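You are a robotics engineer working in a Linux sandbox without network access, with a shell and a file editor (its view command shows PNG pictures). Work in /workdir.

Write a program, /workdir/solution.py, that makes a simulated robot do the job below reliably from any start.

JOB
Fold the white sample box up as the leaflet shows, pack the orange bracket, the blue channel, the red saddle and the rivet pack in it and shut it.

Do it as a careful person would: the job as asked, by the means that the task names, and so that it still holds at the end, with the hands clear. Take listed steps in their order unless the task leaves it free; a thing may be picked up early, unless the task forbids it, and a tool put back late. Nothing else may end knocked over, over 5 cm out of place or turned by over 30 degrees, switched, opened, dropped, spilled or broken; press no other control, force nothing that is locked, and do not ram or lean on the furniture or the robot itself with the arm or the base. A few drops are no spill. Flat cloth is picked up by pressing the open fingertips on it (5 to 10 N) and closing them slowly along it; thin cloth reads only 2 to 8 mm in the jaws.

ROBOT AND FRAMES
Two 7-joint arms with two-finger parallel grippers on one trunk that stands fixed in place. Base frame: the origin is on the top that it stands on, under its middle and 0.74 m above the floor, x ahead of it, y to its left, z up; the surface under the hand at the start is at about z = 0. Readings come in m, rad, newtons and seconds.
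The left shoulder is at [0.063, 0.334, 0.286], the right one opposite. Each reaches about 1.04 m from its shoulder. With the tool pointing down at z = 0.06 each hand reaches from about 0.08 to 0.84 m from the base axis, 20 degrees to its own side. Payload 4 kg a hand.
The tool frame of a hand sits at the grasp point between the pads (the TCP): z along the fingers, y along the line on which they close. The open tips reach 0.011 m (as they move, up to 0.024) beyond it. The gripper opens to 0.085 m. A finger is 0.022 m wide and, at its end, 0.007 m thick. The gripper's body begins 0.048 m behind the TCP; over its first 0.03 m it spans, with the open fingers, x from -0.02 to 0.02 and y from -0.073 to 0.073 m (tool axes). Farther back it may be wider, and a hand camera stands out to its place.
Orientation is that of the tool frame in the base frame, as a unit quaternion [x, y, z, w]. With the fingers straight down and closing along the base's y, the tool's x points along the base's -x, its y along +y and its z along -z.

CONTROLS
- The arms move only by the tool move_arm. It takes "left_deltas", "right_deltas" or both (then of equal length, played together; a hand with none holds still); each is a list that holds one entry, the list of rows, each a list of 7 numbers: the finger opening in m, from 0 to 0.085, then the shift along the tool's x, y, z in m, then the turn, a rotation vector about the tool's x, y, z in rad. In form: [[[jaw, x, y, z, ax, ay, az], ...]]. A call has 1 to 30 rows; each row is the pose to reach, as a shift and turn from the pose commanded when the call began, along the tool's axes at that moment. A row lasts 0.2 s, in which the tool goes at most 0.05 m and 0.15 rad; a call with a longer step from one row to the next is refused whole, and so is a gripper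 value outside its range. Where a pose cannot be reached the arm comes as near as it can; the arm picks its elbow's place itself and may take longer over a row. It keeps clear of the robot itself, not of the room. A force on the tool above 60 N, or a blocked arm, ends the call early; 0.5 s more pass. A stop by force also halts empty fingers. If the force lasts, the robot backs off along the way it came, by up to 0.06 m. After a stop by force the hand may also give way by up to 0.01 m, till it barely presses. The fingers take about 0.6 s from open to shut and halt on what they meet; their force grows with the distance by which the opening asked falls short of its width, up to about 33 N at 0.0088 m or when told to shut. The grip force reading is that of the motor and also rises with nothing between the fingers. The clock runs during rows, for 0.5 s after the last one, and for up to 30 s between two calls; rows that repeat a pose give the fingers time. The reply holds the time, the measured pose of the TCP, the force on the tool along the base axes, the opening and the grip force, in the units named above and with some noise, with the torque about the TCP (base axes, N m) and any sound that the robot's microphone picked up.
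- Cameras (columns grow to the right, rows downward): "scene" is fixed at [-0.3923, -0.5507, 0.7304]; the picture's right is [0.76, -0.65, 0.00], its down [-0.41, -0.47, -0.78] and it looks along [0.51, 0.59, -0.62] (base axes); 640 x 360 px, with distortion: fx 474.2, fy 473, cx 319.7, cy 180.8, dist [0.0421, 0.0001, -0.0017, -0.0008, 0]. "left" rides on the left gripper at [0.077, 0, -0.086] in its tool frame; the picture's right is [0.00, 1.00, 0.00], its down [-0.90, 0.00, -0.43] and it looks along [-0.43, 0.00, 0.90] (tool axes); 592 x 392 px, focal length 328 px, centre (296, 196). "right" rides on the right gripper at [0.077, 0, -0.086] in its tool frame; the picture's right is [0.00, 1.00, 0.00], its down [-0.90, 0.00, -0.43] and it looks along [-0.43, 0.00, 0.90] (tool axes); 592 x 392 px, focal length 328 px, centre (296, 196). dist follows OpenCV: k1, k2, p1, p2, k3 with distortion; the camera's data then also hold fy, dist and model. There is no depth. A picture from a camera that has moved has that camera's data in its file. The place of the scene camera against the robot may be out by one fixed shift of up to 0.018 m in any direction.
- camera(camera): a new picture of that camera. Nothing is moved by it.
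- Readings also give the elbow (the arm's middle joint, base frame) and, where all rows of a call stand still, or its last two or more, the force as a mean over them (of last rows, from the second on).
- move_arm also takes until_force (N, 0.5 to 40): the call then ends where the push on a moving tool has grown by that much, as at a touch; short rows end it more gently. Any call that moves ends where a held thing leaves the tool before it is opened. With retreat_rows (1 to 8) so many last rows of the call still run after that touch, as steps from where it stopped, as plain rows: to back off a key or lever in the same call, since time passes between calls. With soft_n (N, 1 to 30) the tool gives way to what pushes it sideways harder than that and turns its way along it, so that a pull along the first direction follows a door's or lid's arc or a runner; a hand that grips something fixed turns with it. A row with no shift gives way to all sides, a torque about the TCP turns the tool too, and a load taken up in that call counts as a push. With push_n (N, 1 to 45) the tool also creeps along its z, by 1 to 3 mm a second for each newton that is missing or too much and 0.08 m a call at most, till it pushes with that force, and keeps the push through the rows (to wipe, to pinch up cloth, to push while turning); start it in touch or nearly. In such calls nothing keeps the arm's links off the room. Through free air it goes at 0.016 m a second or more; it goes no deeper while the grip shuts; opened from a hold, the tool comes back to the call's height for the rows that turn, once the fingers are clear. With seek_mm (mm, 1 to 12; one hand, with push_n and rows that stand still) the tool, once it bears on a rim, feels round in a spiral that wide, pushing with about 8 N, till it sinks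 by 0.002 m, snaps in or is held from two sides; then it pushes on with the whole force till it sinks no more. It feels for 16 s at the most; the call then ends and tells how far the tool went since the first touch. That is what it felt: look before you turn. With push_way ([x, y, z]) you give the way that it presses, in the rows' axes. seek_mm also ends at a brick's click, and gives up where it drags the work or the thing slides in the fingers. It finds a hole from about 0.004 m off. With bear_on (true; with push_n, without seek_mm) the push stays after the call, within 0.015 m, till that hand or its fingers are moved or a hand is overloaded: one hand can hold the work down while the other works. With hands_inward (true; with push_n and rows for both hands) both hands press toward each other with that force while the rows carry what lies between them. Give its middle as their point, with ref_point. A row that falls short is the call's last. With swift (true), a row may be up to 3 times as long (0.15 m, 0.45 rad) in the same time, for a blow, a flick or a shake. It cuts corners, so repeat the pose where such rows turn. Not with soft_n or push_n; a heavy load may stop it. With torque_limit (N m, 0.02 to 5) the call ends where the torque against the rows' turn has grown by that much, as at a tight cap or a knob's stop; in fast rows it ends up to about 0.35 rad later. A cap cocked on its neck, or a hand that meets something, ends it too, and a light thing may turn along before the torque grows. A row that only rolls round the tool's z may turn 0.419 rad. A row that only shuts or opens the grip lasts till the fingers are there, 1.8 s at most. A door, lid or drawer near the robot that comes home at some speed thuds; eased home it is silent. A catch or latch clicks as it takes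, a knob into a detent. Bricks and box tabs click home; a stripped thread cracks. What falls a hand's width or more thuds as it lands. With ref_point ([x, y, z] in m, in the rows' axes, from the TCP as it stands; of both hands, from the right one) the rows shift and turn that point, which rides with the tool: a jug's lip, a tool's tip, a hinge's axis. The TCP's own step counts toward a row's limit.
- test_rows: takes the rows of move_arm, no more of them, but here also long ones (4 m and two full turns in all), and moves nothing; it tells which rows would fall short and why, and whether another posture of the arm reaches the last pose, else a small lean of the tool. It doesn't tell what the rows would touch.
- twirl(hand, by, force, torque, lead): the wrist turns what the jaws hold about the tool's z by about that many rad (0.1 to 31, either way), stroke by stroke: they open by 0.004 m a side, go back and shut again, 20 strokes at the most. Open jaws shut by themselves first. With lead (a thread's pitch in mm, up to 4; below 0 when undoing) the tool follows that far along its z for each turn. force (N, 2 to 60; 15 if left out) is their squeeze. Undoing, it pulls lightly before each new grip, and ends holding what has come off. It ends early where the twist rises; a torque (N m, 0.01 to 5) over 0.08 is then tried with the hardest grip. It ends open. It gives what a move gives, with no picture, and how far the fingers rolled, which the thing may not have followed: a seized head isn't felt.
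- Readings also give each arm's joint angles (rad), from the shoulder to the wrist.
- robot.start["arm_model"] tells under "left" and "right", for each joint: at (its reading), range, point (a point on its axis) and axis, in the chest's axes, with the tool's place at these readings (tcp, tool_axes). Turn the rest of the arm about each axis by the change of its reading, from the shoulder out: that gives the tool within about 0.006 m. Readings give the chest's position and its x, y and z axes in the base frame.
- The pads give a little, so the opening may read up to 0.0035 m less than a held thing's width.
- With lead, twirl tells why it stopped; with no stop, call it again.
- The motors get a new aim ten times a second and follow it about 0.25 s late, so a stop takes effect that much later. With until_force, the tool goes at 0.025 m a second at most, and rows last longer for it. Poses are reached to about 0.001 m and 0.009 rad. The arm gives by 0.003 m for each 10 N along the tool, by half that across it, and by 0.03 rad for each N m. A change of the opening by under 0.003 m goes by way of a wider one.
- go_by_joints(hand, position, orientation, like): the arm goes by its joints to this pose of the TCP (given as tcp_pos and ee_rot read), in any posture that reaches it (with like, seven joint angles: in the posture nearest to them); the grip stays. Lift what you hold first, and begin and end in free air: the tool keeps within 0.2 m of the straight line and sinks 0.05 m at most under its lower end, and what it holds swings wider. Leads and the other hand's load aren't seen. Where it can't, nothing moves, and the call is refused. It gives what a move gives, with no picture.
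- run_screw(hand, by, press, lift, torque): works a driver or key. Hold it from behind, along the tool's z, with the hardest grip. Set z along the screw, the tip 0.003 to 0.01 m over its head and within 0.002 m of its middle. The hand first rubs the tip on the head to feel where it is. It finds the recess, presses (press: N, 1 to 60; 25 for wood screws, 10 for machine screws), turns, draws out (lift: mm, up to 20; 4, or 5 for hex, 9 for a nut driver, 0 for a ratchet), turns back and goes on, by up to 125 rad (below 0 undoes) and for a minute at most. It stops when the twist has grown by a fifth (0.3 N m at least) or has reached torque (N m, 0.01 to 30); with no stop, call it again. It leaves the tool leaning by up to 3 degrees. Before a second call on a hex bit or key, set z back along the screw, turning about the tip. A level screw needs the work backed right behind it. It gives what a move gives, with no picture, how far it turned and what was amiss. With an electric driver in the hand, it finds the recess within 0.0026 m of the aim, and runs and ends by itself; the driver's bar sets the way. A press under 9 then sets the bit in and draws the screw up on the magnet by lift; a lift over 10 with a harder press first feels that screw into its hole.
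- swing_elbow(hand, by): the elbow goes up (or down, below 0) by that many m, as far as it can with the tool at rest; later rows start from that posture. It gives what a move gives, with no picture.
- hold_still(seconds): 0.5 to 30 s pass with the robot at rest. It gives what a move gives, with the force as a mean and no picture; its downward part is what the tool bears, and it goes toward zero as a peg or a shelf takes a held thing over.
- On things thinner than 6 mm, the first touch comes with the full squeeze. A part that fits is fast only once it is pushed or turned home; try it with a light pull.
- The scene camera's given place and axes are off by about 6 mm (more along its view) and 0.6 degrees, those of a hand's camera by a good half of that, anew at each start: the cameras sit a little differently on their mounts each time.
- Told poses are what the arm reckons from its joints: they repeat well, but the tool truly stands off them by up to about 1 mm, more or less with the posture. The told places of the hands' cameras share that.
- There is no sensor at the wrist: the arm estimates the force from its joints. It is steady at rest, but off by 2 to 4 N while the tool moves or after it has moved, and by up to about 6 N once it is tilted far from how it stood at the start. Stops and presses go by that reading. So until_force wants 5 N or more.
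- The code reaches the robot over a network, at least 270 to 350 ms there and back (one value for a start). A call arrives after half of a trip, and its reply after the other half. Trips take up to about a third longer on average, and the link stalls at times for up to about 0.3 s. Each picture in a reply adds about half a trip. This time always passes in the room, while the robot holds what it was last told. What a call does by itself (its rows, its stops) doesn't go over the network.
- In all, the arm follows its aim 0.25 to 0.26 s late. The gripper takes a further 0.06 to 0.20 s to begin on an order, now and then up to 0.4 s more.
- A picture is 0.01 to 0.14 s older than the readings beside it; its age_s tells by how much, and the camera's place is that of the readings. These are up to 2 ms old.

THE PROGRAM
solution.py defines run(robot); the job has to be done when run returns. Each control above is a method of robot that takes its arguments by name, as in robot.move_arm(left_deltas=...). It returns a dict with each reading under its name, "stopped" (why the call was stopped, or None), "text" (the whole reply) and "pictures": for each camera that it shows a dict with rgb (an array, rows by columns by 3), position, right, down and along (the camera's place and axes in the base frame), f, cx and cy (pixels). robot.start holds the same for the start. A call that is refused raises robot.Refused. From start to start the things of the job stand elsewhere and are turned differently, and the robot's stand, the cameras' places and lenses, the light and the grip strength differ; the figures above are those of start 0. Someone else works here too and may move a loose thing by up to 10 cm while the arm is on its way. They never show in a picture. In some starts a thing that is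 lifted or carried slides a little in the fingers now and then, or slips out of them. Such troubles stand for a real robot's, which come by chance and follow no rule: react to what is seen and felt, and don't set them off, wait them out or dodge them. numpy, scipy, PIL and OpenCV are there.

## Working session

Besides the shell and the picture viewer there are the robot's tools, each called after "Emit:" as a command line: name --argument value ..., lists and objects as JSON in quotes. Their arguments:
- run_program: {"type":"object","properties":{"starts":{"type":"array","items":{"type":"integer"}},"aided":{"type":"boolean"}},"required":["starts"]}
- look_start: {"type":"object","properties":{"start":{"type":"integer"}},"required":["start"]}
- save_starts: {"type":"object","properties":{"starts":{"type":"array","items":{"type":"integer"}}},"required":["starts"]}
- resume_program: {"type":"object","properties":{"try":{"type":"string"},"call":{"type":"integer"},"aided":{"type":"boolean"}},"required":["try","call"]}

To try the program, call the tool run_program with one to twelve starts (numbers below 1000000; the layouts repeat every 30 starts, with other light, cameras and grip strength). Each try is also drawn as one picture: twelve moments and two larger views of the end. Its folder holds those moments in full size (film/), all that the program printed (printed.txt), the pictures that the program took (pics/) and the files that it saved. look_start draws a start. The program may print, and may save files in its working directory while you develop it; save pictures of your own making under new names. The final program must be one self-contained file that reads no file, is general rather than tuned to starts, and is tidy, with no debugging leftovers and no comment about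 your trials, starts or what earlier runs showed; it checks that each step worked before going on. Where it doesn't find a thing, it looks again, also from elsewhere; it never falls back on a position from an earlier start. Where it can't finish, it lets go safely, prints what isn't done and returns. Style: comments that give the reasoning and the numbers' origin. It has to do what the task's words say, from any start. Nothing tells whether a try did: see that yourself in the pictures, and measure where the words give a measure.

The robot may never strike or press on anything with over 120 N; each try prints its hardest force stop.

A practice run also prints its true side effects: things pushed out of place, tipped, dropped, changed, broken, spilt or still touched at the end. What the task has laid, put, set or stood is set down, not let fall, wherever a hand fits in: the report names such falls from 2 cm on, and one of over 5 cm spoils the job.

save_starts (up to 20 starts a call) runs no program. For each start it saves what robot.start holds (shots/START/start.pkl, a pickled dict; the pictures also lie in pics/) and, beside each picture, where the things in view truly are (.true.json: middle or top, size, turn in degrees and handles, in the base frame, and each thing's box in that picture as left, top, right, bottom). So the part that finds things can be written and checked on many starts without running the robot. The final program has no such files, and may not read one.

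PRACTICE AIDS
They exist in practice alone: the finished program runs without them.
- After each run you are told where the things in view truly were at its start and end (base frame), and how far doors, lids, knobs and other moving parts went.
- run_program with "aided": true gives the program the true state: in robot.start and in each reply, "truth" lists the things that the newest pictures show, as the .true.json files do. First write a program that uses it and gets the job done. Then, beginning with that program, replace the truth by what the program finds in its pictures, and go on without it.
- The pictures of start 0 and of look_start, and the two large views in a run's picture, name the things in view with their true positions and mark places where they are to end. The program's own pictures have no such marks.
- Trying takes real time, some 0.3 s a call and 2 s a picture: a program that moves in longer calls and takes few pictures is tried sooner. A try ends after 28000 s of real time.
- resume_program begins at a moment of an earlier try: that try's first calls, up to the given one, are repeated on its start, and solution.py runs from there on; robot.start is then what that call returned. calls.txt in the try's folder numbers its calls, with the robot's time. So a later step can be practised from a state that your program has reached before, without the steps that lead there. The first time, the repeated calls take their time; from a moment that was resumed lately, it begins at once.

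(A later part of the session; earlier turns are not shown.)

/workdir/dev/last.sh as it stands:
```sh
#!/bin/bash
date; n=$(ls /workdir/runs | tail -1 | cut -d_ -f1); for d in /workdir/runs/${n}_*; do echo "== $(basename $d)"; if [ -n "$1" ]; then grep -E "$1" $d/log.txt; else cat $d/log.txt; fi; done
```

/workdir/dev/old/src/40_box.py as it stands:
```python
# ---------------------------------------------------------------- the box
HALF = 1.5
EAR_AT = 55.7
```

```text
truly, at the end (base frame, m): white sample box middle [0.21, -0.086, 0.002], turned 88.0 degrees; orange bracket middle [0.372, 0.356, 0.014], turned 70.0 degrees; white sample box inside top [0.208, -0.085, 0.003], turned 88.0 degrees; blue channel middle [0.212, 0.292, 0.012], turned 101.0 degrees; white sample box inner wall middle [0.281, -0.087, 0.049], turned to 67.6 degrees (shut 90.0, open 0.0); white sample box wall top middle [0.295, -0.088, 0.035], turned to 26.9 degrees (shut 90.0, open 0.0); white sample box left front ear middle [0.266, -0.162, 0.024], turned to 85.1 degrees (shut 90.0, open 0.0); white sample box front wall middle [0.282, -0.087, 0.016], turned to 49.3 degrees (shut 90.0, open 0.0); white sample box left side middle [0.207, -0.185, 0.021], turned to 82.1 degrees (shut 90.0, open 0.0); white sample box left back ear middle [0.152, -0.161, 0.024], turned to 90.3 degrees (shut 90.0, open 0.0); white sample box right front ear middle [0.27, -0.012, 0.024], turned to 86.1 degrees (shut 90.0, open 0.0); white sample box left lid wing middle [0.053, -0.187, 0.002], turned to 0.0 degrees (shut 90.0, open 0.0); white sample box back wall middle [0.131, -0.083, 0.002], turned to 0.1 degrees (shut 90.0, open 0.0); white sample box lid middle [0.058, -0.081, 0.002], turned to -0.1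 degrees (shut 90.0, open 0.0); white sample box right side middle [0.213, 0.014, 0.021], turned to 82.0 degrees (shut 90.0, open 0.0); white sample box right back ear middle [0.155, -0.007, 0.024], turned to 86.0 degrees (shut 90.0, open 0.0)
truly, parts that move: white sample box inner wall turns from 90 (shut) to 0 (open) degrees: 0 at the start, -0.2 to 113.9 on the way, 67.6 at the end; white sample box left front ear turns from 90 (shut) to 0 (open) degrees: 0 at the start, -22 to 150 on the way, 85.1 at the end; white sample box wall top turns from 90 (shut) to 0 (open) degrees: -0 at the start, -0.2 to 53.9 on the way, 26.9 at the end; white sample box left side turns from 90 (shut) to 0 (open) degrees: 0 at the start, -0.1 to 144.4 on the way, 82.1 at the end; white sample box left back ear turns from 90 (shut) to 0 (open) degrees: 0 at the start, -21.9 to 159 on the way, 90.3 at the end; white sample box front wall turns from 90 (shut) to 0 (open) degrees: -0 at the start, -0 to 89.3 on the way, 49.3 at the end; white sample box left lid wing turns from 90 (shut) to 0 (open) degrees: 0 at the start, 0 to 0 on the way, 0 at the end; white sample box back wall turns from 90 (shut) to 0 (open) degrees: -0 at the start, -0 to 0.3 on the way, 0.1 at the end

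start 19: the program ran to its end; ended at 1968 s after 658 calls; force stops 0; side effects: none; picture: runs/066_start19/film.png
truly, at the start (base frame, m): white sample box middle [0.143, 0.038, 0.002], turned -106.0 degrees; orange bracket middle [0.188, 0.302, 0.014], turned 139.0 degrees; white sample box inside top [0.144, 0.038, 0.003], turned -106.0 degrees; blue channel middle [0.191, 0.194, 0.012], turned 10.0 degrees; red saddle middle [0.208, -0.191, 0.012], turned 135.0 degrees; rivet pack middle [0.003, 0.233, 0.012], turned 17.0 degrees; leaflet middle [0.495, 0.032, 0.133], turned -86.0 degrees; duct tape middle [0.54, 0.47, 0.024], turned -90.0 degrees; white sample box lid flap middle [0.355, -0.024, 0.002], turned to 0.0 degrees (shut 90.0, open 0.0); white sample box left lid wing middle [0.321, 0.097, 0.002], turned to 0.0 degrees (shut 90.0, open 0.0); white sample box lid middle [0.289, -0.005, 0.002], turned to -0.0 degrees (shut 90.0, open 0.0); white sample box back wall middle [0.218, 0.016, 0.002], turned to -0.0 degrees (shut 90.0, open 0.0); white sample box left back ear middle [0.25, 0.128, 0.002], turned to 0.0 degrees (shut 90.0, open 0.0); white sample box right lid wing middle [0.261, -0.107, 0.002], turned to 0.0 degrees (shut 90.0, open 0.0); white sample box right back ear middle [0.185, -0.095, 0.002], turned to 0.0 degrees (shut 90.0, open 0.0); white sample box left side middle [0.175, 0.15, 0.002], turned to 0.0 degrees (shut 90.0, open 0.0)
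truly, at the end (base frame, m): white sample box middle [0.229, -0.061, 0.002], turned 0.0 degrees; orange bracket middle [0.164, -0.055, 0.017], turned -91.0 degrees; white sample box inside top [0.229, -0.059, 0.003], turned 0.0 degrees; blue channel middle [0.251, -0.057, 0.015], turned 89.0 degrees; red saddle middle [0.294, -0.058, 0.015], turned 0.0 degrees; rivet pack middle [0.208, -0.055, 0.015], turned 93.0 degrees; white sample box lid flap middle [0.23, 0.108, 0.117], turned to 39.6 degrees (shut 90.0, open 0.0); white sample box right lid wing middle [0.322, 0.058, 0.077], turned to 90.0 degrees (shut 90.0, open 0.0); white sample box right front ear middle [0.301, -0.117, 0.021], turned to 89.5 degrees (shut 90.0, open 0.0); white sample box lid middle [0.23, 0.066, 0.065], turned to 0.1 degrees (shut 90.0, open 0.0); white sample box wall top middle [0.229, -0.117, 0.041], turned to 85.7 degrees (shut 90.0, open 0.0); leaflet middle [0.495, 0.032, 0.133], turned -86.0 degrees; white sample box right side middle [0.326, -0.061, 0.021], turned to 89.4 degrees (shut 90.0, open 0.0); white sample box front wall middle [0.229, -0.12, 0.021], turned to 89.2 degrees (shut 90.0, open 0.0); white sample box inner wall middle [0.229, -0.113, 0.022], turned to 93.2 degrees (shut 90.0, open 0.0); white sample box left lid wing middle [0.138, 0.059, 0.077], turned to 91.2 degrees (shut 90.0, open 0.0)
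truly, parts that move: white sample box lid flap turns from 90 (shut) to 0 (open) degrees: 0 at the start, 0 to 39.6 on the way, 39.6 at the end; white sample box left lid wing turns from 90 (shut) to 0 (open) degrees: 0 at the start, 0 to 160.4 on the way, 91.2 at the end; white sample box lid turns from 90 (shut) to 0 (open) degrees: -0 at the start, -0.2 to 0.9 on the way, 0.1 at the end; white sample box back wall turns from 90 (shut) to 0 (open) degrees: -0 at the start, -0.7 to 90.6 on the way, 43 at the end; white sample box left back ear turns from 90 (shut) to 0 (open) degrees: 0 at the start, -35.7 to 155.6 on the way, 87.8 at the end; white sample box right lid wing turns from 90 (shut) to 0 (open) degrees: 0 at the start, 0 to 158.2 on the way, 90 at the end; white sample box right back ear turns from 90 (shut) to 0 (open) degrees: 0 at the start, -33.3 to 148.8 on the way, 85.1 at the end; white sample box left side turns from 90 (shut) to 0 (open) degrees: 0 at the start, 0 to 148.3 on the way, 88.7 at the end

start 21: the program ran to its end; ended at 999 s after 354 calls; force stops 0; side effects: none; picture: runs/066_start21/film.png
truly, at the start (base frame, m): white sample box middle [0.16, 0.093, 0.002], turned 70.0 degrees; orange bracket middle [0.187, -0.194, 0.014], turned -172.0 degrees; white sample box inside top [0.158, 0.094, 0.003], turned 70.0 degrees; blue channel middle [0.103, -0.145, 0.012], turned 146.0 degrees; red saddle middle [0.21, 0.373, 0.012], turned 45.0 degrees; rivet pack middle [0.009, -0.14, 0.012], turned -45.0 degrees; white sample box right front ear middle [0.275, 0.175, 0.002], turned to 0.0 degrees (shut 90.0, open 0.0); white sample box inner wall middle [0.276, 0.051, 0.002], turned to 0.0 degrees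 (shut 90.0, open 0.0); white sample box wall top middle [0.255, 0.059, 0.002], turned to -0.0 degrees (shut 90.0, open 0.0); white sample box left front ear middle [0.195, -0.043, 0.002], turned to 0.0 degrees (shut 90.0, open 0.0); white sample box front wall middle [0.234, 0.067, 0.002], turned to -0.0 degrees (shut 90.0, open 0.0); white sample box right side middle [0.2, 0.203, 0.002], turned to 0.0 degrees (shut 90.0, open 0.0)
truly, at the end (base frame, m): white sample box middle [0.231, -0.043, 0.043], turned 1.0 degrees; orange bracket middle [0.18, 0.292, 0.014], turned -172.0 degrees; blue channel middle [0.212, -0.379, 0.012], turned -143.0 degrees; red saddle middle [0.21, 0.373, 0.012], turned 45.0 degrees; rivet pack middle [0.213, -0.284, 0.012], turned -42.0 degrees; white sample box wall top middle [0.232, -0.055, 0.11], turned to 84.8 degrees (shut 90.0, open 0.0); white sample box front wall middle [0.232, -0.071, 0.099], turned to 89.2 degrees (shut 90.0, open 0.0); white sample box right side middle [0.328, -0.027, 0.057], turned to 89.4 degrees (shut 90.0, open 0.0); white sample box right lid wing middle [0.32, 0.097, 0.016], turned to 91.1 degrees (shut 90.0, open 0.0); white sample box lid flap middle [0.227, 0.158, 0.012], turned to 42.8 degrees (shut 90.0, open 0.0); white sample box lid middle [0.228, 0.092, 0.002], turned to 0.0 degrees (shut 90.0, open 0.0); white sample box right back ear middle [0.304, 0.013, 0.017], turned to 86.3 degrees (shut 90.0, open 0.0); white sample box left side middle [0.134, -0.031, 0.057], turned to 88.7 degrees (shut 90.0, open 0.0); white sample box back wall middle [0.23, 0.019, 0.002], turned to 44.5 degrees (shut 90.0, open 0.0); white sample box left lid wing middle [0.137, 0.093, 0.016], turned to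 91.2 degrees (shut 90.0, open 0.0); white sample box left back ear middle [0.155, 0.009, 0.018], turned to 88.8 degrees (shut 90.0, open 0.0)
truly, parts that move: white sample box right front ear turns from 90 (shut) to 0 (open) degrees: 0 at the start, -37.4 to 155.3 on the way, 89.5 at the end; white sample box inner wall turns from 90 (shut) to 0 (open) degrees: 0 at the start, -2 to 125.8 on the way, 94.1 at the end; white sample box wall top turns from 90 (shut) to 0 (open) degrees: -0 at the start, -1.9 to 87.9 on the way, 84.8 at the end; white sample box left front ear turns from 90 (shut) to 0 (open) degrees: 0 at the start, -42.8 to 150.9 on the way, 89.5 at the end; white sample box front wall turns from 90 (shut) to 0 (open) degrees: -0 at the start, -1 to 90.7 on the way, 89.2 at the end; white sample box right side turns from 90 (shut) to 0 (open) degrees: 0 at the start, -0.7 to 148.6 on the way, 89.4 at the end; white sample box back wall turns from 90 (shut) to 0 (open) degrees: -0 at the start, -0.3 to 90.6 on the way, 44.5 at the end; white sample box lid turns from 90 (shut) to 0 (open) degrees: -0 at the start, -0.2 to 0.6 on the way, 0 at the end

start 28: the program ran to its end; ended at 1045 s after 364 calls; force stops 0; side effects: none; picture: runs/066_start28/film.png
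truly, at the start (base frame, m): white sample box middle [0.168, 0.119, 0.002], turned 101.0 degrees; orange bracket middle [0.172, -0.196, 0.014], turned 100.0 degrees; white sample box inside top [0.166, 0.118, 0.003], turned 101.0 degrees; blue channel middle [0.194, -0.077, 0.012], turned 142.0 degrees; red saddle middle [0.155, 0.316, 0.012], turned 87.0 degrees; rivet pack middle [0.065, -0.177, 0.012], turned 23.0 degrees; white sample box left front ear middle [0.269, 0.02, 0.002], turned to 0.0 degrees (shut 90.0, open 0.0); white sample box inner wall middle [0.289, 0.143, 0.002], turned to 0.0 degrees (shut 90.0, open 0.0); white sample box left side middle [0.19, 0.005, 0.002], turned to 0.0 degrees (shut 90.0, open 0.0); white sample box wall top middle [0.267, 0.138, 0.002], turned to -0.0 degrees (shut 90.0, open 0.0); white sample box right front ear middle [0.224, 0.248, 0.002], turned to 0.0 degrees (shut 90.0, open 0.0); white sample box front wall middle [0.245, 0.134, 0.002], turned to -0.0 degrees (shut 90.0, open 0.0); white sample box left back ear middle [0.114, -0.01, 0.002], turned to 0.0 degrees (shut 90.0, open 0.0)
truly, at the end (base frame, m): white sample box middle [0.231, -0.044, 0.043], turned 1.0 degrees; orange bracket middle [0.307, -0.252, 0.014], turned 99.0 degrees; white sample box inside top [0.231, -0.042, 0.043], turned 1.0 degrees; blue channel middle [0.276, -0.349, 0.012], turned 142.0 degrees; rivet pack middle [0.213, -0.286, 0.012], turned 22.0 degrees; white sample box wall top middle [0.231, -0.057, 0.11], turned to 87.0 degrees (shut 90.0, open 0.0); white sample box front wall middle [0.231, -0.073, 0.099], turned to 89.2 degrees (shut 90.0, open 0.0); white sample box right side middle [0.327, -0.028, 0.057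], turned to 89.1 degrees (shut 90.0, open 0.0); white sample box right lid wing middle [0.32, 0.095, 0.016], turned to 91.1 degrees (shut 90.0, open 0.0); white sample box lid flap middle [0.227, 0.156, 0.012], turned to 43.2 degrees (shut 90.0, open 0.0); white sample box lid middle [0.228, 0.091, 0.002], turned to 0.0 degrees (shut 90.0, open 0.0); white sample box right back ear middle [0.304, 0.012, 0.017], turned to 86.4 degrees (shut 90.0, open 0.0); white sample box left side middle [0.134, -0.032, 0.057], turned to 88.7 degrees (shut 90.0, open 0.0); white sample box back wall middle [0.23, 0.018, 0.002], turned to 44.6 degrees (shut 90.0, open 0.0); white sample box left lid wing middle [0.136, 0.092, 0.016], turned to 90.1 degrees (shut 90.0, open 0.0); white sample box left back ear middle [0.155, 0.008, 0.018], turned to 89.7 degrees (shut 90.0, open 0.0)
truly, parts that move: white sample box left front ear turns from 90 (shut) to 0 (open) degrees: 0 at the start, -37.2 to 148.9 on the way, 89.5 at the end; white sample box inner wall turns from 90 (shut) to 0 (open) degrees: 0 at the start, 0 to 125.6 on the way, 92 at the end; white sample box left side turns from 90 (shut) to 0 (open) degrees: 0 at the start, 0 to 148.6 on the way, 88.7 at the end; white sample box wall top turns from 90 (shut) to 0 (open) degrees: -0 at the start, -0 to 89.8 on the way, 87 at the end; white sample box right front ear turns from 90 (shut) to 0 (open) degrees: 0 at the start, -38.5 to 157 on the way, 89.5 at the end; white sample box front wall turns from 90 (shut) to 0 (open) degrees: -0 at the start, -0 to 90.7 on the way, 89.2 at the end; white sample box left back ear turns from 90 (shut) to 0 (open) degrees: 0 at the start, -37.2 to 158.8 on the way, 89.7 at the end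; white sample box back wall turns from 90 (shut) to 0 (open) degrees: -0 at the start, -0.8 to 90.6 on the way, 44.6 at the end
```

```bash
cd /workdir && dev/last.sh "FAILED|END|Error|Broke|SOUGHT|TRAVEL|leant" | cut -c1-130
```

```text
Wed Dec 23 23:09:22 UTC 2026
== 066_start0
#433 t1260 ora SOUGHT 255,58,-1 e[0,0] -1 
FAILED a part lies in the way of the box
== 066_start1
Broke off a try: stopped in row 7 (left hand): the arm was blocked (arm near the other arm); the commanded pose is now the measure
Broke off a try: stopped in row 30 (left hand): the arm was blocked (hand on something outside); the commanded pose is now the mea
Broke off a try: stopped in row 30 (left hand): the arm was blocked (arm near the other arm); the commanded pose is now the measur
FAILED the flap does not stay up
== 066_start12
Broke off a try: the fingers do not get round the orange bracket
#391 t1126 riv SOUGHT 28,-236,-59 e[0,-2] -6 
#408 t1186 riv SOUGHT 28,-235,122 e[0,-1] -5 
#425 t1247 riv SOUGHT 27,-236,-57 e[-1,-2] -4 
#442 t1307 riv SOUGHT 27,-235,123 e[-1,-1] -4 
#459 t1367 riv SOUGHT 28,-236,-57 e[0,-2] -4 
#476 t1428 riv SOUGHT 28,-236,-58 e[0,-2] -5 
#493 t1488 riv SOUGHT 28,-236,-57 e[0,-2] -4 
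#510 t1549 riv SOUGHT 28,-236,-58 e[0,-2] -5 
#527 t1610 riv SOUGHT 28,-236,-58 e[0,-2] -5 
#544 t1670 riv SOUGHT 28,-236,-57 e[0,-2] -4 
#561 t1730 riv SOUGHT 28,-236,122 e[0,-2] -5 
#578 t1791 riv SOUGHT 28,-236,-57 e[0,-2] -4 
#595 t1851 riv SOUGHT 28,-236,-58 e[0,-2] -5 
#612 t1911 riv SOUGHT 27,-236,-50 e[-1,-2] 3 
#629 t1971 riv SOUGHT 27,-235,-58 e[-1,-1] -5 
#646 t2032 riv SOUGHT 27,-236,123 e[-1,-2] -4 
#663 t2093 riv SOUGHT 27,-236,122 e[-1,-2] -5 
#680 t2153 riv SOUGHT 27,-236,122 e[-1,-2] -5 
#697 t2214 riv SOUGHT 27,-236,123 e[-1,-2] -4 
#714 t2275 riv SOUGHT 27,-236,-56 e[-1,-2] -3 
#731 t2336 riv SOUGHT 27,-235,122 e[-1,-1] -5 
#748 t2396 riv SOUGHT 27,-236,123 e[-1,-2] -4 
FAILED the parts do not stay in the box
== 066_start13
Broke off a try: the left arm finds no way: it found no way there; nothing moved
FAILED the inner wall's tabs do not lock
== 066_start15
   TRAVEL cost 68
Broke off a try: a pose is out of reach
Broke off a try: a pose is out of reach
   TRAVEL cost 35
FAILED the right arm finds no way: it found no way there; nothing moved
Broke off a try: a pose is out of reach
   TRAVEL cost 35
Broke off a try: the right arm finds no way: it found no way there; nothing moved
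== 066_start19
Broke off a try: a pose is out of reach
#477 t1398 riv SOUGHT 28,234,-166 e[-2,1] -2 
#493 t1454 riv SOUGHT 28,234,16 e[-2,1] -0 
#510 t1512 riv SOUGHT 29,233,15 e[-1,0] -1 
#526 t1568 riv SOUGHT 29,234,15 e[-1,1] -1 
#542 t1624 riv SOUGHT 29,233,16 e[-1,0] -0 
#558 t1680 riv SOUGHT 29,234,14 e[-1,1] -2 
#575 t1738 riv SOUGHT 29,234,-165 e[-1,1] -1 
#591 t1795 riv SOUGHT 29,234,-166 e[-1,1] -2 
FAILED a part lies in the way of the box
== 066_start2
   [41 go_by_joints] the left forearm leant on something,up to 50 N / hardest press of base,trunk or arm so far: 34 N / stopped (l
FAILED stopped (left hand): the arm was blocked (forearm on something outside); the commanded pose is now the measured one
   [42 move_arm] the left forearm leant on something,up to 7 N / hardest press of base,trunk or arm so far: 34 N
   [43 move_arm] the left forearm leant on something,up to 7 N / hardest press of base,trunk or arm so far: 34 N
   [44 go_by_joints] the left forearm leant on something,up to 7 N / hardest press of base,trunk or arm so far: 34 N
== 066_start21
FAILED the flap does not stay up
== 066_start28
FAILED the flap does not stay up
== 066_start5
END
== 066_start6
#414 t1157 ora SOUGHT 257,60,0 e[1,-2] -2 
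FAILED a part lies in the way of the box
== 066_start9
FAILED a part lies in the way of the box
```

```bash
cd /workdir; ls; wc -l dev/src/*; cat dev/build.sh; cat dev/src/10_head.py dev/src/20_arm.py
```

```text
__pycache__
dev
pics
runs
shots
solution.py
start0
v
   98 dev/src/10_head.py
  137 dev/src/20_arm.py
  233 dev/src/30_rig.py
  138 dev/src/40_box.py
  229 dev/src/45_sight.py
  105 dev/src/47_parts.py
  157 dev/src/50_strokes.py
  366 dev/src/55_bench.py
  314 dev/src/60_job.py
 1777 total
#!/bin/bash
cd /workdir; cat dev/src/*.py > dev/lib.py
if [ -n "$1" ]; then cat dev/lib.py dev/dbg.py "$@" > solution.py; else cp dev/lib.py solution.py; fi
python3 -m py_compile solution.py
"""Folds the white sample box as its leaflet shows, packs the four parts and shuts it."""
import collections
import contextlib
import functools
import itertools

import cv2
import numpy as np
from scipy.ndimage import map_coordinates
from scipy.optimize import least_squares, nnls
from scipy.sparse.csgraph import dijkstra
from scipy.spatial.transform import Rotation

HANDS = ("left", "right")
SIDE = {"left": 1, "right": -1}
UP = np.array([0.0, 0.0, 1.0])
MM = 0.001


class Trouble(Exception):
    """A step did not go as planned; the text says what is amiss."""


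@contextlib.contextmanager
def attempt():
    """Cuts a stretch of work short at a trouble; the check that follows it decides how to go on."""
    try:
        yield
    except Trouble as why:
        print("Broke off a try:", why)


# ---------------------------------------------------------------- geometry

def unit(v):
    v = np.asarray(v, float)
    return v / np.linalg.norm(v, axis=-1, keepdims=True)


def sind(degrees):
    return np.sin(np.radians(degrees))


def cosd(degrees):
    return np.cos(np.radians(degrees))


def wrap(angle, period=360):
    """The angle nearest to zero that is the same but for whole periods."""
    return (angle + period / 2) % period - period / 2


def pose(place=(0, 0, 0), axes=np.eye(3)):
    out = np.eye(4)
    out[:3, :3], out[:3, 3] = axes, place
    return out


def turn(axis, degrees, about=(0, 0, 0)):
    """The rigid motion that turns about a line."""
    axes = Rotation.from_rotvec(unit(axis) * np.radians(degrees)).as_matrix()
    return pose(about - axes @ np.asarray(about, float), axes)


def on_table(x, y, degrees):
    return pose((x, y, 0)) @ turn(UP, degrees)


def heading(frame):
    return np.degrees(np.arctan2(frame[1, 0], frame[0, 0]))


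def apply(frame, points):
    return np.asarray(points, float) @ frame[:3, :3].T + frame[:3, 3]


def moved(frame, balls):
    return np.column_stack([apply(frame, balls[:, :3]), balls[:, 3]])


def apart(a, b):
    """How much two frames on the table differ, in m; a turn counts as at 0.1 m from their origin."""
    return np.linalg.norm(a[:2, 3] - b[:2, 3]) + 0.1 * np.linalg.norm(a[:2, 0] - b[:2, 0])


def raised(frame, height):
    return pose(UP * height) @ frame


def between(a, b, step, step_rad):
    """Evenly spaced poses after a up to b, none farther apart than the given steps."""
    spin = Rotation.from_matrix(a[:3, :3].T @ b[:3, :3]).as_rotvec()
    shift = b[:3, 3] - a[:3, 3]
    n = int(max(np.linalg.norm(shift) / step, np.linalg.norm(spin) / step_rad)) + 1
    return [pose(a[:3, 3] + shift * k / n, a[:3, :3] @ Rotation.from_rotvec(spin * k / n).as_matrix())
            for k in range(1, n + 1)]


# ---------------------------------------------------------------- the robot's body

OPEN = 0.085


def tip_length(jaw):
    """How far the fingertips reach beyond the TCP.

    They ride on parallel links of 57.5 mm, which gives the stated 0.011 m open and 0.024 m shut.
    """
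    return np.sqrt(0.0575 ** 2 - (jaw / 2 - 0.0055) ** 2) - 0.033


def beads(a, b, radius, count):
    """A rod as a row of balls (x, y, z, radius)."""
    return np.column_stack([np.linspace(a, b, count), np.full(count, radius)])


# The hand, in the tool frame, and the camera mast between the arms, as
# balls; both are measured from side views.
HAND_BALLS = MM * np.vstack([
    [[0, 0, 8, 16], [0, 0, -20, 22], [0, 45, -55, 24], [0, -45, -55, 24], [0, 0, -70, 26],
     [82, 0, -97, 22], [-40, 0, -100, 22], [55, 22, -152, 30], [55, -22, -152, 30]],
    beads((0, 0, -125), (0, 0, -265), 39, 5)])
MAST_BALLS = MM * np.vstack([
    [[5, 0, 30, 50], [52, 14, 108, 24], [52, -14, 108, 24]],
    beads((5, 0, 118), (-140, 0, 720), 22, 16), [[-120, 0, 840, 80]]])


def gap(a, b):
    """The least distance between two sets of balls; leading axes are broadcast."""
    a, b = a.astype(np.float32), b.astype(np.float32)
    square = ((a[..., :3] ** 2).sum(-1)[..., None] + (b[..., :3] ** 2).sum(-1)[..., None, :]
              - 2 * a[..., :3] @ np.swapaxes(b[..., :3], -1, -2))
    return (np.sqrt(np.abs(square)) - a[..., 3, None] - b[..., None, :, 3]).min((-1, -2), initial=1)


def finger_corners(jaw=0.0):
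    """The corners of both fingers' ends in the tool frame: the pads and their thicker backing."""
    return np.array([[x, side * (jaw / 2 + y), tip_length(jaw) - back] for x in (-0.011, 0.011) for side in (-1, 1)
                     for y, back in ((0.0065, 0), (0.012, 0.006))])


def finger_balls(jaw):
    """The fingers and their links more finely than in HAND_BALLS, for work between things."""
    rows = ((0.005, 0.005, 0.006), (0.005, 0.007, 0.022), (0.012, 0.012, 0.044), (0.012, 0.024, 0.048))
    return np.array([[x * i, (jaw / 2 + y) * j, tip_length(jaw) - back, 0.007]
                     for x, y, back in rows for i in (-1, 1) for j in (-1, 1)])


def hand_axes(camera_way, lean=(0, 0)):
    """Tool axes, pointing down: the camera faces camera_way, then the wrist leans toward x and y (degrees)."""
    upright = turn(UP, camera_way)[:3, :3] * [1, -1, -1]
    return Rotation.from_rotvec(np.radians([-lean[1], lean[0], 0])).as_matrix() @ upright


def tip_at(place, axes, jaw=0.0):
    """The tool pose with the fingertips' middle over a place and their lowest corner at its height."""
    offset = axes[:, 2] * tip_length(jaw)
    offset[2] = (finger_corners(jaw) @ axes[2]).min()
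    return pose(place - offset, axes)


def hover(tool, height):
    """The tool drawn back along its fingers until their tips are at a height."""
    return tool @ pose(UP * max(0, height + 0.03 - tool[2, 3]) / tool[2, 2])


def viewpoint(target, axes, distance):
    """The tool pose whose camera has a target in the middle of what it sees above the gripper."""
    return pose(target - axes @ ([0.077, 0, -0.086] + distance * np.array([-sind(14), 0, cosd(14)])), axes)


class Arm:
    """One arm as shoulder, elbow and wrist. The links' side offsets of about 0.01 m are left out."""

    SWIVELS = np.array([-40, -20, 0, 20, 40])      # degrees of elbow swing from straight up
    MOUNT = np.array([-1, -1, 1])                  # the hand sits on the last joint by half a turn

    def __init__(self, model, chest):
        points = np.array(model["point"]) + chest
        self.low, self.high = np.array(model["range"]).T
        self.low[[1, 5]] = 0       # a straight shoulder or wrist is singular, so count it as an end
        self.shoulder = np.array([*points[0, :2], points[1, 2]])
        self.upper = np.linalg.norm(points[3] - points[1])
        self.fore = np.linalg.norm(points[5] - points[3])
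        self.hand = np.linalg.norm(np.array(model["tcp"]) + chest - points[5])
        # The joints are z-y-z-y-z-y-z; the rolling ones count the other way on the right arm.
        side = -np.sign(model["axis"][0][2])
        self.signs = np.array([-side, 1, side, 1, side, 1, side])
        self.foot = beads((*self.shoulder[:2], 0.04), self.shoulder, 0.052, 6)

    def postures(self, tools):
        """Joint angles for each swivel (first axis) and pose (second axis)."""
        swivels = np.radians(np.repeat(self.SWIVELS, len(tools)))[:, None]
        tools = np.tile(tools, (len(self.SWIVELS), 1, 1))
        line = tools[:, :3, 3] - self.hand * tools[:, :3, 2] - self.shoulder
        bend = ((line ** 2).sum(1) - self.upper ** 2 - self.fore ** 2) / (2 * self.upper * self.fore)
        bend, line = np.arccos(np.clip(bend, -1, 1))[:, None], unit(line)
        hinge = Rotation.from_rotvec(line * swivels).apply(unit(np.cross(UP, line)))
        rise = np.arctan2(self.fore * np.sin(bend), self.upper + self.fore * np.cos(bend))
        upper = Rotation.from_rotvec(-hinge * rise).apply(line)
        shoulder = Rotation.from_matrix(np.stack([np.cross(hinge, upper), hinge, upper], 2))
        wrist = (shoulder * Rotation.from_euler("Y", bend)).inv() * Rotation.from_matrix(tools[:, :3, :3] * self.MOUNT)
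        q = np.hstack([shoulder.as_euler("ZYZ"), bend, wrist.as_euler("ZYZ")]) * self.signs
        return q.reshape(len(self.SWIVELS), -1, 7)

    def leeway(self, q):
        """How far the joint nearest to one of its ends is from it, in rad.

        The elbow counts fourfold: its angle is fixed by the pose, so it does not wander.
        """
        return (np.minimum(q - self.low, self.high - q) * [1, 2, 1, 4, 1, 1, 1]).min(-1)

    def chain(self, q):
        """The elbows, the wrists and the tool axes of a list of postures."""
        angles = np.reshape(q, (-1, 7)) * self.signs
        upper = Rotation.from_euler("ZYZ", angles[:, :3])
        fore = upper * Rotation.from_euler("Y", angles[:, 3:4])
        axes = (fore * Rotation.from_euler("ZYZ", angles[:, 4:])).as_matrix() * self.MOUNT
        elbow = self.shoulder + upper.apply(UP * self.upper)
        return elbow, elbow + fore.apply(UP * self.fore), axes

    def tool(self, q):
        _, (wrist,), (axes,) = self.chain(q)
        return pose(wrist + self.hand * axes[:, 2], axes)

    def balls(self, q):
        """The hand and the links as balls, for any array of postures."""
        elbow, wrist, axes = self.chain(q)
        hand = wrist[:, None] + (HAND_BALLS[:, :3] + UP * self.hand) @ axes.transpose(0, 2, 1)
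        links = np.vstack([np.linspace(wrist, elbow, 6), np.linspace(elbow, self.shoulder, 7)[1:]])
        places = np.concatenate([hand, links.transpose(1, 0, 2)], 1)
        radii = np.broadcast_to(np.r_[HAND_BALLS[:, 3], np.full(12, 0.052)], places.shape[:2])
        return np.dstack([places, radii]).reshape(*np.shape(q)[:-1], -1, 4)
```

```bash
cd /workdir; cat dev/src/30_rig.py dev/src/40_box.py
```

```text
# ---------------------------------------------------------------- moving the hands

FAST, EASY, SLOW = 0.045, 0.012, 0.003      # m per row of 0.2 s
LOW = 0.05                                  # m; the parts and the tray's walls stay below this
AMPLE = 0.03                                # m of room round an arm that needs no more thought

Plan = collections.namedtuple("Plan", "score ease hand work help goals")


def other(hand):
    return HANDS[1 - HANDS.index(hand)]


class Rig:
    """Moves the hands through poses given in the base frame."""

    def __init__(self, robot):
        self.robot = robot
        self.now = robot.start
        chest = np.array(robot.start["chest position"])
        self.arms = {h: Arm(robot.start["arm_model"][h], chest) for h in HANDS}
        self.aim = {h: self.tool(h) for h in HANDS}
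        self.jaw = {h: float(np.clip(self.width(h), 0, OPEN)) for h in HANDS}
        self.room = np.array([[0.0, 0.0, -9.0, 0.0]])      # balls for what stands on the table
        self.mounts = {h: np.zeros(6) for h in HANDS}      # how each camera sits off its told pose
        self.clicks = 0                                    # heard so far
        # Out of the way: before its own shoulder, or so high that the other arm passes under it.
        self.rests = {h: [self.goal(h, (0.36, 0.2, 0.28), hand_axes(0)), self.goal(h, (0.4, 0.36, 0.24), hand_axes(0)),
                          self.goal(h, (0.45, 0.5, 0.45), hand_axes(0, (-8, 0)))] for h in HANDS}

    def tool(self, hand):
        return pose(self.now[hand + "_tcp_pos"], Rotation.from_quat(self.now[hand + "_ee_rot"]).as_matrix())

    def joints(self, hand):
        return np.array(self.now[hand + "_joint angles"])

    def force(self, hand):
        return np.array(self.now[hand + "_ft_force"])

    def width(self, hand):
        return self.now[hand + "_width"]

    def wait(self, seconds):
        self.now = self.robot.hold_still(seconds=seconds)

    def play(self, paths, **options):
        """Runs rows of (pose, jaw), a list for each moving hand; tells whether a touch ended them."""
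        count = max(len(path) for path in paths.values())
        paths = {h: path + path[-1:] * (count - len(path)) for h, path in paths.items()}
        first = 0
        while first < count:
            rows = {h: self.rows(h, path[first:first + 30]) for h, path in paths.items()}
            n = min(len(r) for r in rows.values())
            self.now = self.robot.move_arm(**{h + "_deltas": [r[:n]] for h, r in rows.items()}, **options)
            self.clicks += self.now["text"].count("click")
            first += n
            for h, path in paths.items():
                self.aim[h], self.jaw[h] = path[first - 1]
            short = "out of reach" in self.now["text"]
            if short or self.now["stopped"]:
                # The robot then counts its next rows from where the hand has got to.
                for h in paths:
                    self.aim[h] = self.tool(h)
                if short or "until_force" not in options:
                    raise Trouble(self.now["stopped"] or "a pose is out of reach")
                return True
        return False

    def rows(self, hand, path):
        """The first part of a path as rows, as far as a rotation vector tells its turn clearly."""
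        rows = []
        for tool, jaw in path:
            step = np.linalg.inv(self.aim[hand]) @ tool
            spin = Rotation.from_matrix(step[:3, :3]).as_rotvec()
            if np.linalg.norm(spin) > 2.9:
                break
            rows.append([float(jaw), *step[:3, 3].tolist(), *spin.tolist()])
        return rows

    def path(self, hand, stroke):
        """Rows through a stroke: a list of (pose, jaw, m per row)."""
        rows, last, last_jaw = [], self.aim[hand], self.jaw[hand]
        for tool, jaw, pace in stroke:
            leg = between(last, tool, pace, min(0.14, pace * 15))
            rows += zip(leg, np.linspace(last_jaw, jaw, len(leg) + 1)[1:])
            last, last_jaw = tool, jaw
        return rows

    def move(self, hand, stroke, **options):
        return self.play({hand: self.path(hand, stroke)}, **options)

    def grip(self, hand, jaw):
        self.play({hand: [(self.aim[hand], jaw)] * 3})

    def leave(self, hands, height):
        """Lets go and draws hands back along their fingers, one after the other."""
        for hand in hands:
            if self.width(hand) > self.jaw[hand] + 0.001:      # it still grips something
                self.grip(hand, min(self.width(hand) + 0.016, OPEN))
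            self.move(hand, [(hover(self.aim[hand], height), self.jaw[hand], 2 * EASY)])

    def press(self, hand, touch, newtons):
        """Presses the shut fingertips on something. The arm gives 0.3 to 0.45 mm for each newton."""
        self.move(hand, [(hover(touch, touch[2, 3] - 0.022), 0, 2 * EASY)])
        free, depth, push = self.force(hand)[2], 0.0, 0.0
        for give in (0.42 * MM, 0.3 * MM, 0.3 * MM):
            if push < newtons - 4:
                depth += (newtons - push) * give
                self.move(hand, [(raised(touch, -depth), 0, SLOW)])
                push = self.force(hand)[2] - free

    def clearance(self, hand, balls):
        """The room between an arm and the mast, the arms' feet and what stands around."""
        fixed = np.vstack([MAST_BALLS, self.arms[other(hand)].foot, self.room])
        return np.minimum(gap(balls, fixed), gap(balls[..., :len(HAND_BALLS), :], self.arms[hand].foot))

    def rate(self, hand, runs):
        """Rates equally long runs of poses: for each its ease, its postures and the arm's balls in them.

        Ease is 0 at the very limit and 1 with 0.4 rad to the joints' ends and 30 mm of room.
        """
        arm, runs = self.arms[hand], np.asarray(runs)
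        q = arm.postures(runs.reshape(-1, 4, 4)).reshape(-1, *runs.shape[:2], 7)
        ease = np.minimum(arm.leeway(q).min(2) / 0.4, 1)
        ease[np.abs(np.diff(q, axis=2)).max((2, 3), initial=0) > 3] = -1      # a joint would pass its end
        best = (ease - np.abs(arm.SWIVELS)[:, None] / 500).argmax(0), np.arange(len(runs))
        ease, balls = ease[best], arm.balls(q[best])
        for k in np.flatnonzero(ease > 0):
            ease[k] = min(ease[k], self.clearance(hand, balls[k]).min() / AMPLE)
        return ease, q[best], balls

    def goal(self, hand, place, axes):
        """A pose and its posture; the place is given for the left hand and mirrored for the right."""
        tool = tip_at(np.multiply(place, [1, SIDE[hand], 1]), axes)
        return tool, self.rate(hand, [[tool]])[1][0, 0]

    def plan_one(self, runs, liking=0.0, hands=HANDS):
        """The best run and hand for it; the other hand makes room if it has to."""
        plans = []
        for hand in hands:
            ease, q, balls = self.rate(hand, runs)
            idle = other(hand)
            for cost, goal in enumerate([None, *self.rests[idle]]):
                room = gap(balls, self.arms[idle].balls(goal[1] if goal else self.joints(idle))).min(1)
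                both = np.minimum(ease, room / AMPLE - 0.3)
                score = both + np.where(both > 0, liking, -9) - 0.03 * cost
                k = score.argmax()
                goals = {hand: (runs[k][0], q[k, 0]), **({idle: goal} if goal else {})}
                plans.append(Plan(score[k], both[k], hand, k, None, goals))
        return max(plans, key=lambda plan: plan.score)

    def plan_two(self, works, helps, liking):
        """The best pair of runs, one for each hand; liking has a row for each work and a column for each help.

        The helping hand leaves its first pose first and comes to its last pose last.
        """
        plans, steps = [], np.arange(len(works[0]))
        for hand in HANDS:
            (ease, q, balls), (ease2, q2, balls2) = self.rate(hand, works), self.rate(other(hand), helps)
            rows, columns = (np.argsort(-e - np.where(e > 0, liking.max(axis), -9), kind="stable")[:120]
                             for e, axis in ((ease, 1), (ease2, 0)))
            balls2 = balls2[columns][:, [0, 1, *steps[1:-1], -2, -1]]
            for i in rows:
                room = gap(balls[i, [0, *steps, -1]], balls2).min(1)
                both = np.minimum(np.minimum(ease[i], ease2[columns]), room / AMPLE)
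                uncrossed = (works[i][1, 1, 3] - helps[columns, 1, 1, 3]) * self.arms[hand].shoulder[1]
                score = both + np.where(both > 0, liking[i, columns] + np.minimum(6 * uncrossed, 0), -9)
                j = columns[score.argmax()]
                goals = {hand: (works[i][0], q[i, 0]), other(hand): (helps[j][0], q2[j, 0])}
                plans.append(Plan(score.max(), both[score.argmax()], hand, i, j, goals))
        return max(plans, key=lambda plan: plan.score)

    def way_costs(self, hand, stops, card):
        """What it costs a hand to go from each of its stops to each, for each stop of the other hand.

        A move costs more the farther the joints turn, and much more with less than 25 mm of room.
        """
        q, beside = (np.array([posture for _, posture in stops[h]]) for h in (hand, other(hand)))
        still, costs = self.arms[other(hand)].balls(beside)[:, None], np.zeros((len(q), len(q), len(beside)))
        for i, j in itertools.combinations(range(len(q)), 2):
            balls = self.arms[hand].balls(np.linspace(q[i], q[j], 24))
            room = min(self.clearance(hand, balls).min(), gap(balls, card).min(),
                       (balls[..., 2] - balls[..., 3]).min() - LOW, 0.025)
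            room = np.minimum(room, gap(balls, still).min(1))
            costs[i, j] = costs[j, i] = 1 + np.abs(q[i] - q[j]).max() + ((0.025 - room) / 0.005) ** 2
        return costs

    def travel(self, goals, card):
        """Takes empty hands, shut, to their (pose, posture) by the cheapest stops, clear of the card's balls."""
        if any(self.jaw.values()):
            self.play({h: [(self.aim[h], 0)] * 2 for h in HANDS})
        stops = {}
        for hand in HANDS:
            here = self.aim[hand], self.joints(hand)
            ends = [here, goals.get(hand, here)]
            above = [raised(tool, 0.18) for tool, _ in ends]
            ease, q, _ = self.rate(hand, np.array(above)[:, None])
            stops[hand] = ends + self.rests[hand] + [(above[k], q[k, 0]) for k in np.flatnonzero(ease > 0.1)]
        left, right = (self.way_costs(hand, stops, card) for hand in HANDS)
        n, m = len(left), len(right)
        graph = np.einsum("ijk,kl->ikjl", left, np.eye(m)) + np.einsum("kli,ij->ikjl", right, np.eye(n))
        at, end = 0, m * ("left" in goals) + ("right" in goals)
        onward = dijkstra(graph.reshape(n * m, n * m), indices=end, return_predecessors=True)[1]
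        while at != end:
            for hand, old, new in zip(HANDS, divmod(at, m), divmod(onward[at], m)):
                if new != old:
                    self.jump(hand, *stops[hand][new])
            at = onward[at]

    def jump(self, hand, tool, like, splits=2):
        """Goes by the joints to a pose in free air; that also makes the aim exactly known."""
        try:
            self.now = self.robot.go_by_joints(hand=hand, position=tool[:3, 3].tolist(), like=like.tolist(),
                                               orientation=Rotation.from_matrix(tool[:3, :3]).as_quat().tolist())
        except self.robot.Refused as why:
            if not splits:
                raise Trouble(f"the {hand} arm finds no way: {why}") from None
            # A long way bulges more than the robot allows; its halves bulge a quarter as much.
            midway = (self.joints(hand) + like) / 2
            self.jump(hand, self.arms[hand].tool(midway), midway, splits - 1)
            self.jump(hand, tool, like, splits - 1)
        self.aim[hand] = self.tool(hand) if self.now["stopped"] else tool
        if self.now["stopped"]:
            raise Trouble(self.now["stopped"])

    def look(self, hand):
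        """A picture from a hand's camera."""
        body = [MAST_BALLS, self.arms[hand].balls(self.joints(hand))[len(HAND_BALLS):],
                self.arms[other(hand)].balls(self.joints(other(hand)))] + [arm.foot for arm in self.arms.values()]
        picture = self.robot.camera(camera=hand)["pictures"][hand]
        return View(hand, picture, self.mounts, self.tool(hand), self.width(hand), np.vstack(body))


# ---------------------------------------------------------------- the box
# The blank is given lying flat, in mm: origin on the table under the base's middle, u toward the
# lid, v to the left. The figures are measured from close pictures of the flat blank.

CARD = 3.0              # thickness; the creases bend about its middle
HALF = CARD / 2
WALL = 39.0             # height of the walls, from crease to crease or edge
DEPTH, WIDTH = 118.0, 193.0
EAR_AT = 55.7           # the ears' creases, from the middle of a side
ROLL_TOP, INNER = 7.0, 36.5
LID, WING, FLAP = 108.5, 30.3, 31.0

SIDES = {1: "left side", -1: "right side"}
WINGS = {1: "left wing", -1: "right wing"}
TABS = {1: "left tab", -1: "right tab"}
EARS = {(1, 1): "left back ear", (1, -1): "left front ear", (-1, 1): "right back ear", (-1, -1): "right front ear"}


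class Panel:
    """A stiff piece of the card, joined to its parent by a crease."""

    def __init__(self, parent, crease, corners):
        self.parent = parent
        # The crease's frame: origin on the table, x outward over the panel, y along the crease.
        self.crease = on_table(crease[0] * MM, crease[1] * MM, crease[2])
        self.corners = cv2.convexHull(np.float32(corners))[:, 0].astype(float) * MM
        self.runs = np.roll(self.corners, -1, 0) - self.corners
        self.normals = unit(self.runs[:, ::-1] * [1, -1])
        spans = zip(self.corners.min(0), self.corners.max(0))
        grid = itertools.product(*(np.linspace(low, high, int((high - low) / 0.014) + 2) for low, high in spans))
        self.balls = np.array([[u, v, HALF * MM, CARD * MM] for u, v in grid])

    def fold(self, degrees):
        return turn(-self.crease[:3, 1], degrees, self.crease[:3, 3] + UP * HALF * MM)

    def covers(self, points):
        return (points[:, :2] @ self.normals.T <= (self.corners * self.normals).sum(1)).all(1)


def make_panels():
    def both(*corners):
        return [(u, v * side) for u, v in corners for side in (1, -1)]

    panels = {
        "base": Panel(None, (59, 0, 180), both((-59, 96.5), (59, 96.5))),
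        "front wall": Panel("base", (-59, 0, 180), both((-59, 97.5), (-98, 97.5))),
        "wall top": Panel("front wall", (-98, 0, 180), both((-98, 93.5), (-105, 93.5))),
        "inner wall": Panel("wall top", (-105, 0, 180), both((-105, 93.5), (-141.5, 90.5))),
        "back wall": Panel("base", (59, 0, 0), both((59, 96), (98, 96))),
        "lid": Panel("back wall", (98, 0, 0), both((98, 92.7), (206.5, 92.7))),
        "flap": Panel("lid", (206.5, 0, 0), both((206.5, 87.3), (237.4, 75.8)))}
    for s in (1, -1):
        panels[SIDES[s]] = Panel("base", (0, 96.5 * s, 90 * s),
                                 [(u, v * s) for u in (-EAR_AT, EAR_AT) for v in (96.5, 135.5)])
        panels[TABS[s]] = Panel("inner wall", (-141.5, 52 * s, 180),
                                [(u, v * s) for u, v in ((-141.5, 35), (-145, 36), (-145, 68), (-141.5, 69))])
        wing = [(104.6, 92.7), (107.7, 101), (118.5, 112.5), (138, 123), (189, 123), (200.2, 92.7)]
        panels[WINGS[s]] = Panel("lid", (163, 92.7 * s, 90 * s), np.multiply(wing, (1, s)))
    for (s, end), name in EARS.items():
        tip = 104.3 - 1.4 * end
        ear = [(EAR_AT, 99), (tip, 99), (tip, 123.3), (85.3 - end, 133.3), (EAR_AT, 133.3)]
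        panels[name] = Panel(SIDES[s], (EAR_AT * end, 116 * s, 90 - 90 * end), np.multiply(ear, (end, s)))
    return panels


PANELS = make_panels()


def on_blank(points):
    return np.any([panel.covers(points) for panel in PANELS.values()], 0)


def outline(name):
    """Points every 5 mm round a panel, the outward direction at each, and whether the card is cut there."""
    panel, points, outward = PANELS[name], [], []
    for corner, run, normal in zip(panel.corners, panel.runs, panel.normals):
        n = int(np.linalg.norm(run) / 0.005)
        points += [[*(corner + run * (k + 0.5) / n), HALF * MM] for k in range(n)]
        outward += [[*normal, 0]] * n
    points, outward = np.array(points), np.array(outward)
    return points, outward, ~on_blank(points + outward * MM)


OUTLINES = {name: outline(name) for name in PANELS}


class Box:
    """Where the box lies and how far each crease is folded (degrees; 0 is flat, 90 square).

    The angle of the base is its tilt about the back crease. Each arm misjudges its own place by
    about 1 mm, so the left one finds the box shifted by split and the right one by the opposite.
    """

    def __init__(self, frame, angles=None, split=np.zeros(3)):
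        self.frame, self.angles, self.split = frame, angles or dict.fromkeys(PANELS, 0.0), split

    def at(self, frame):
        return Box(frame, self.angles, self.split)

    def folded(self, angles):
        return Box(self.frame, {**self.angles, **angles}, self.split)

    def frame_for(self, hand):
        return pose(SIDE[hand] * self.split) @ self.frame

    def places(self):
        """For each panel, the motion from the flat blank to where it is now."""
        places = {}
        for name, panel in PANELS.items():
            place = places.get(panel.parent, self.frame)
            places[name] = place @ panel.fold(self.angles[name]) if self.angles[name] else place
        return places

    def edges(self, names=PANELS):
        """Points round panels, the outward directions there, the panels' inner normals, and which are cut."""
        sets = [(apply(self.places[n], points), outward @ self.places[n][:3, :3].T,
                 np.tile(self.places[n][:3, 2], (len(cut), 1)), cut) for n in names for points, outward, cut in [OUTLINES[n]]]
        return [np.concatenate(column) for column in zip(*sets)]

    def balls(self, above=0.006):
        """The card above a height, as small balls."""
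        balls = np.vstack([moved(self.places[name], panel.balls) for name, panel in PANELS.items()])
        return balls[balls[:, 2] > above]

    def sight(self, eye, points):
        """Tells for each point whether card lies in front of it, and whether card lies behind it."""
        front, behind = np.zeros((2, len(points)), bool)
        reach = np.linalg.norm(points - eye, axis=1)
        for name, place in self.places.items():
            start, ends = ((p - place[:3, 3]) @ place[:3, :3] for p in (eye, points))
            share = (HALF * MM - start[2]) / (ends[:, 2] - start[2] + 1e-9)
            hit = PANELS[name].covers(start + share[:, None] * (ends - start))
            front |= hit & ((share - 1) * reach < -HALF * MM)
            behind |= hit & ((share - 1) * reach >= -HALF * MM)
        return front, behind
```

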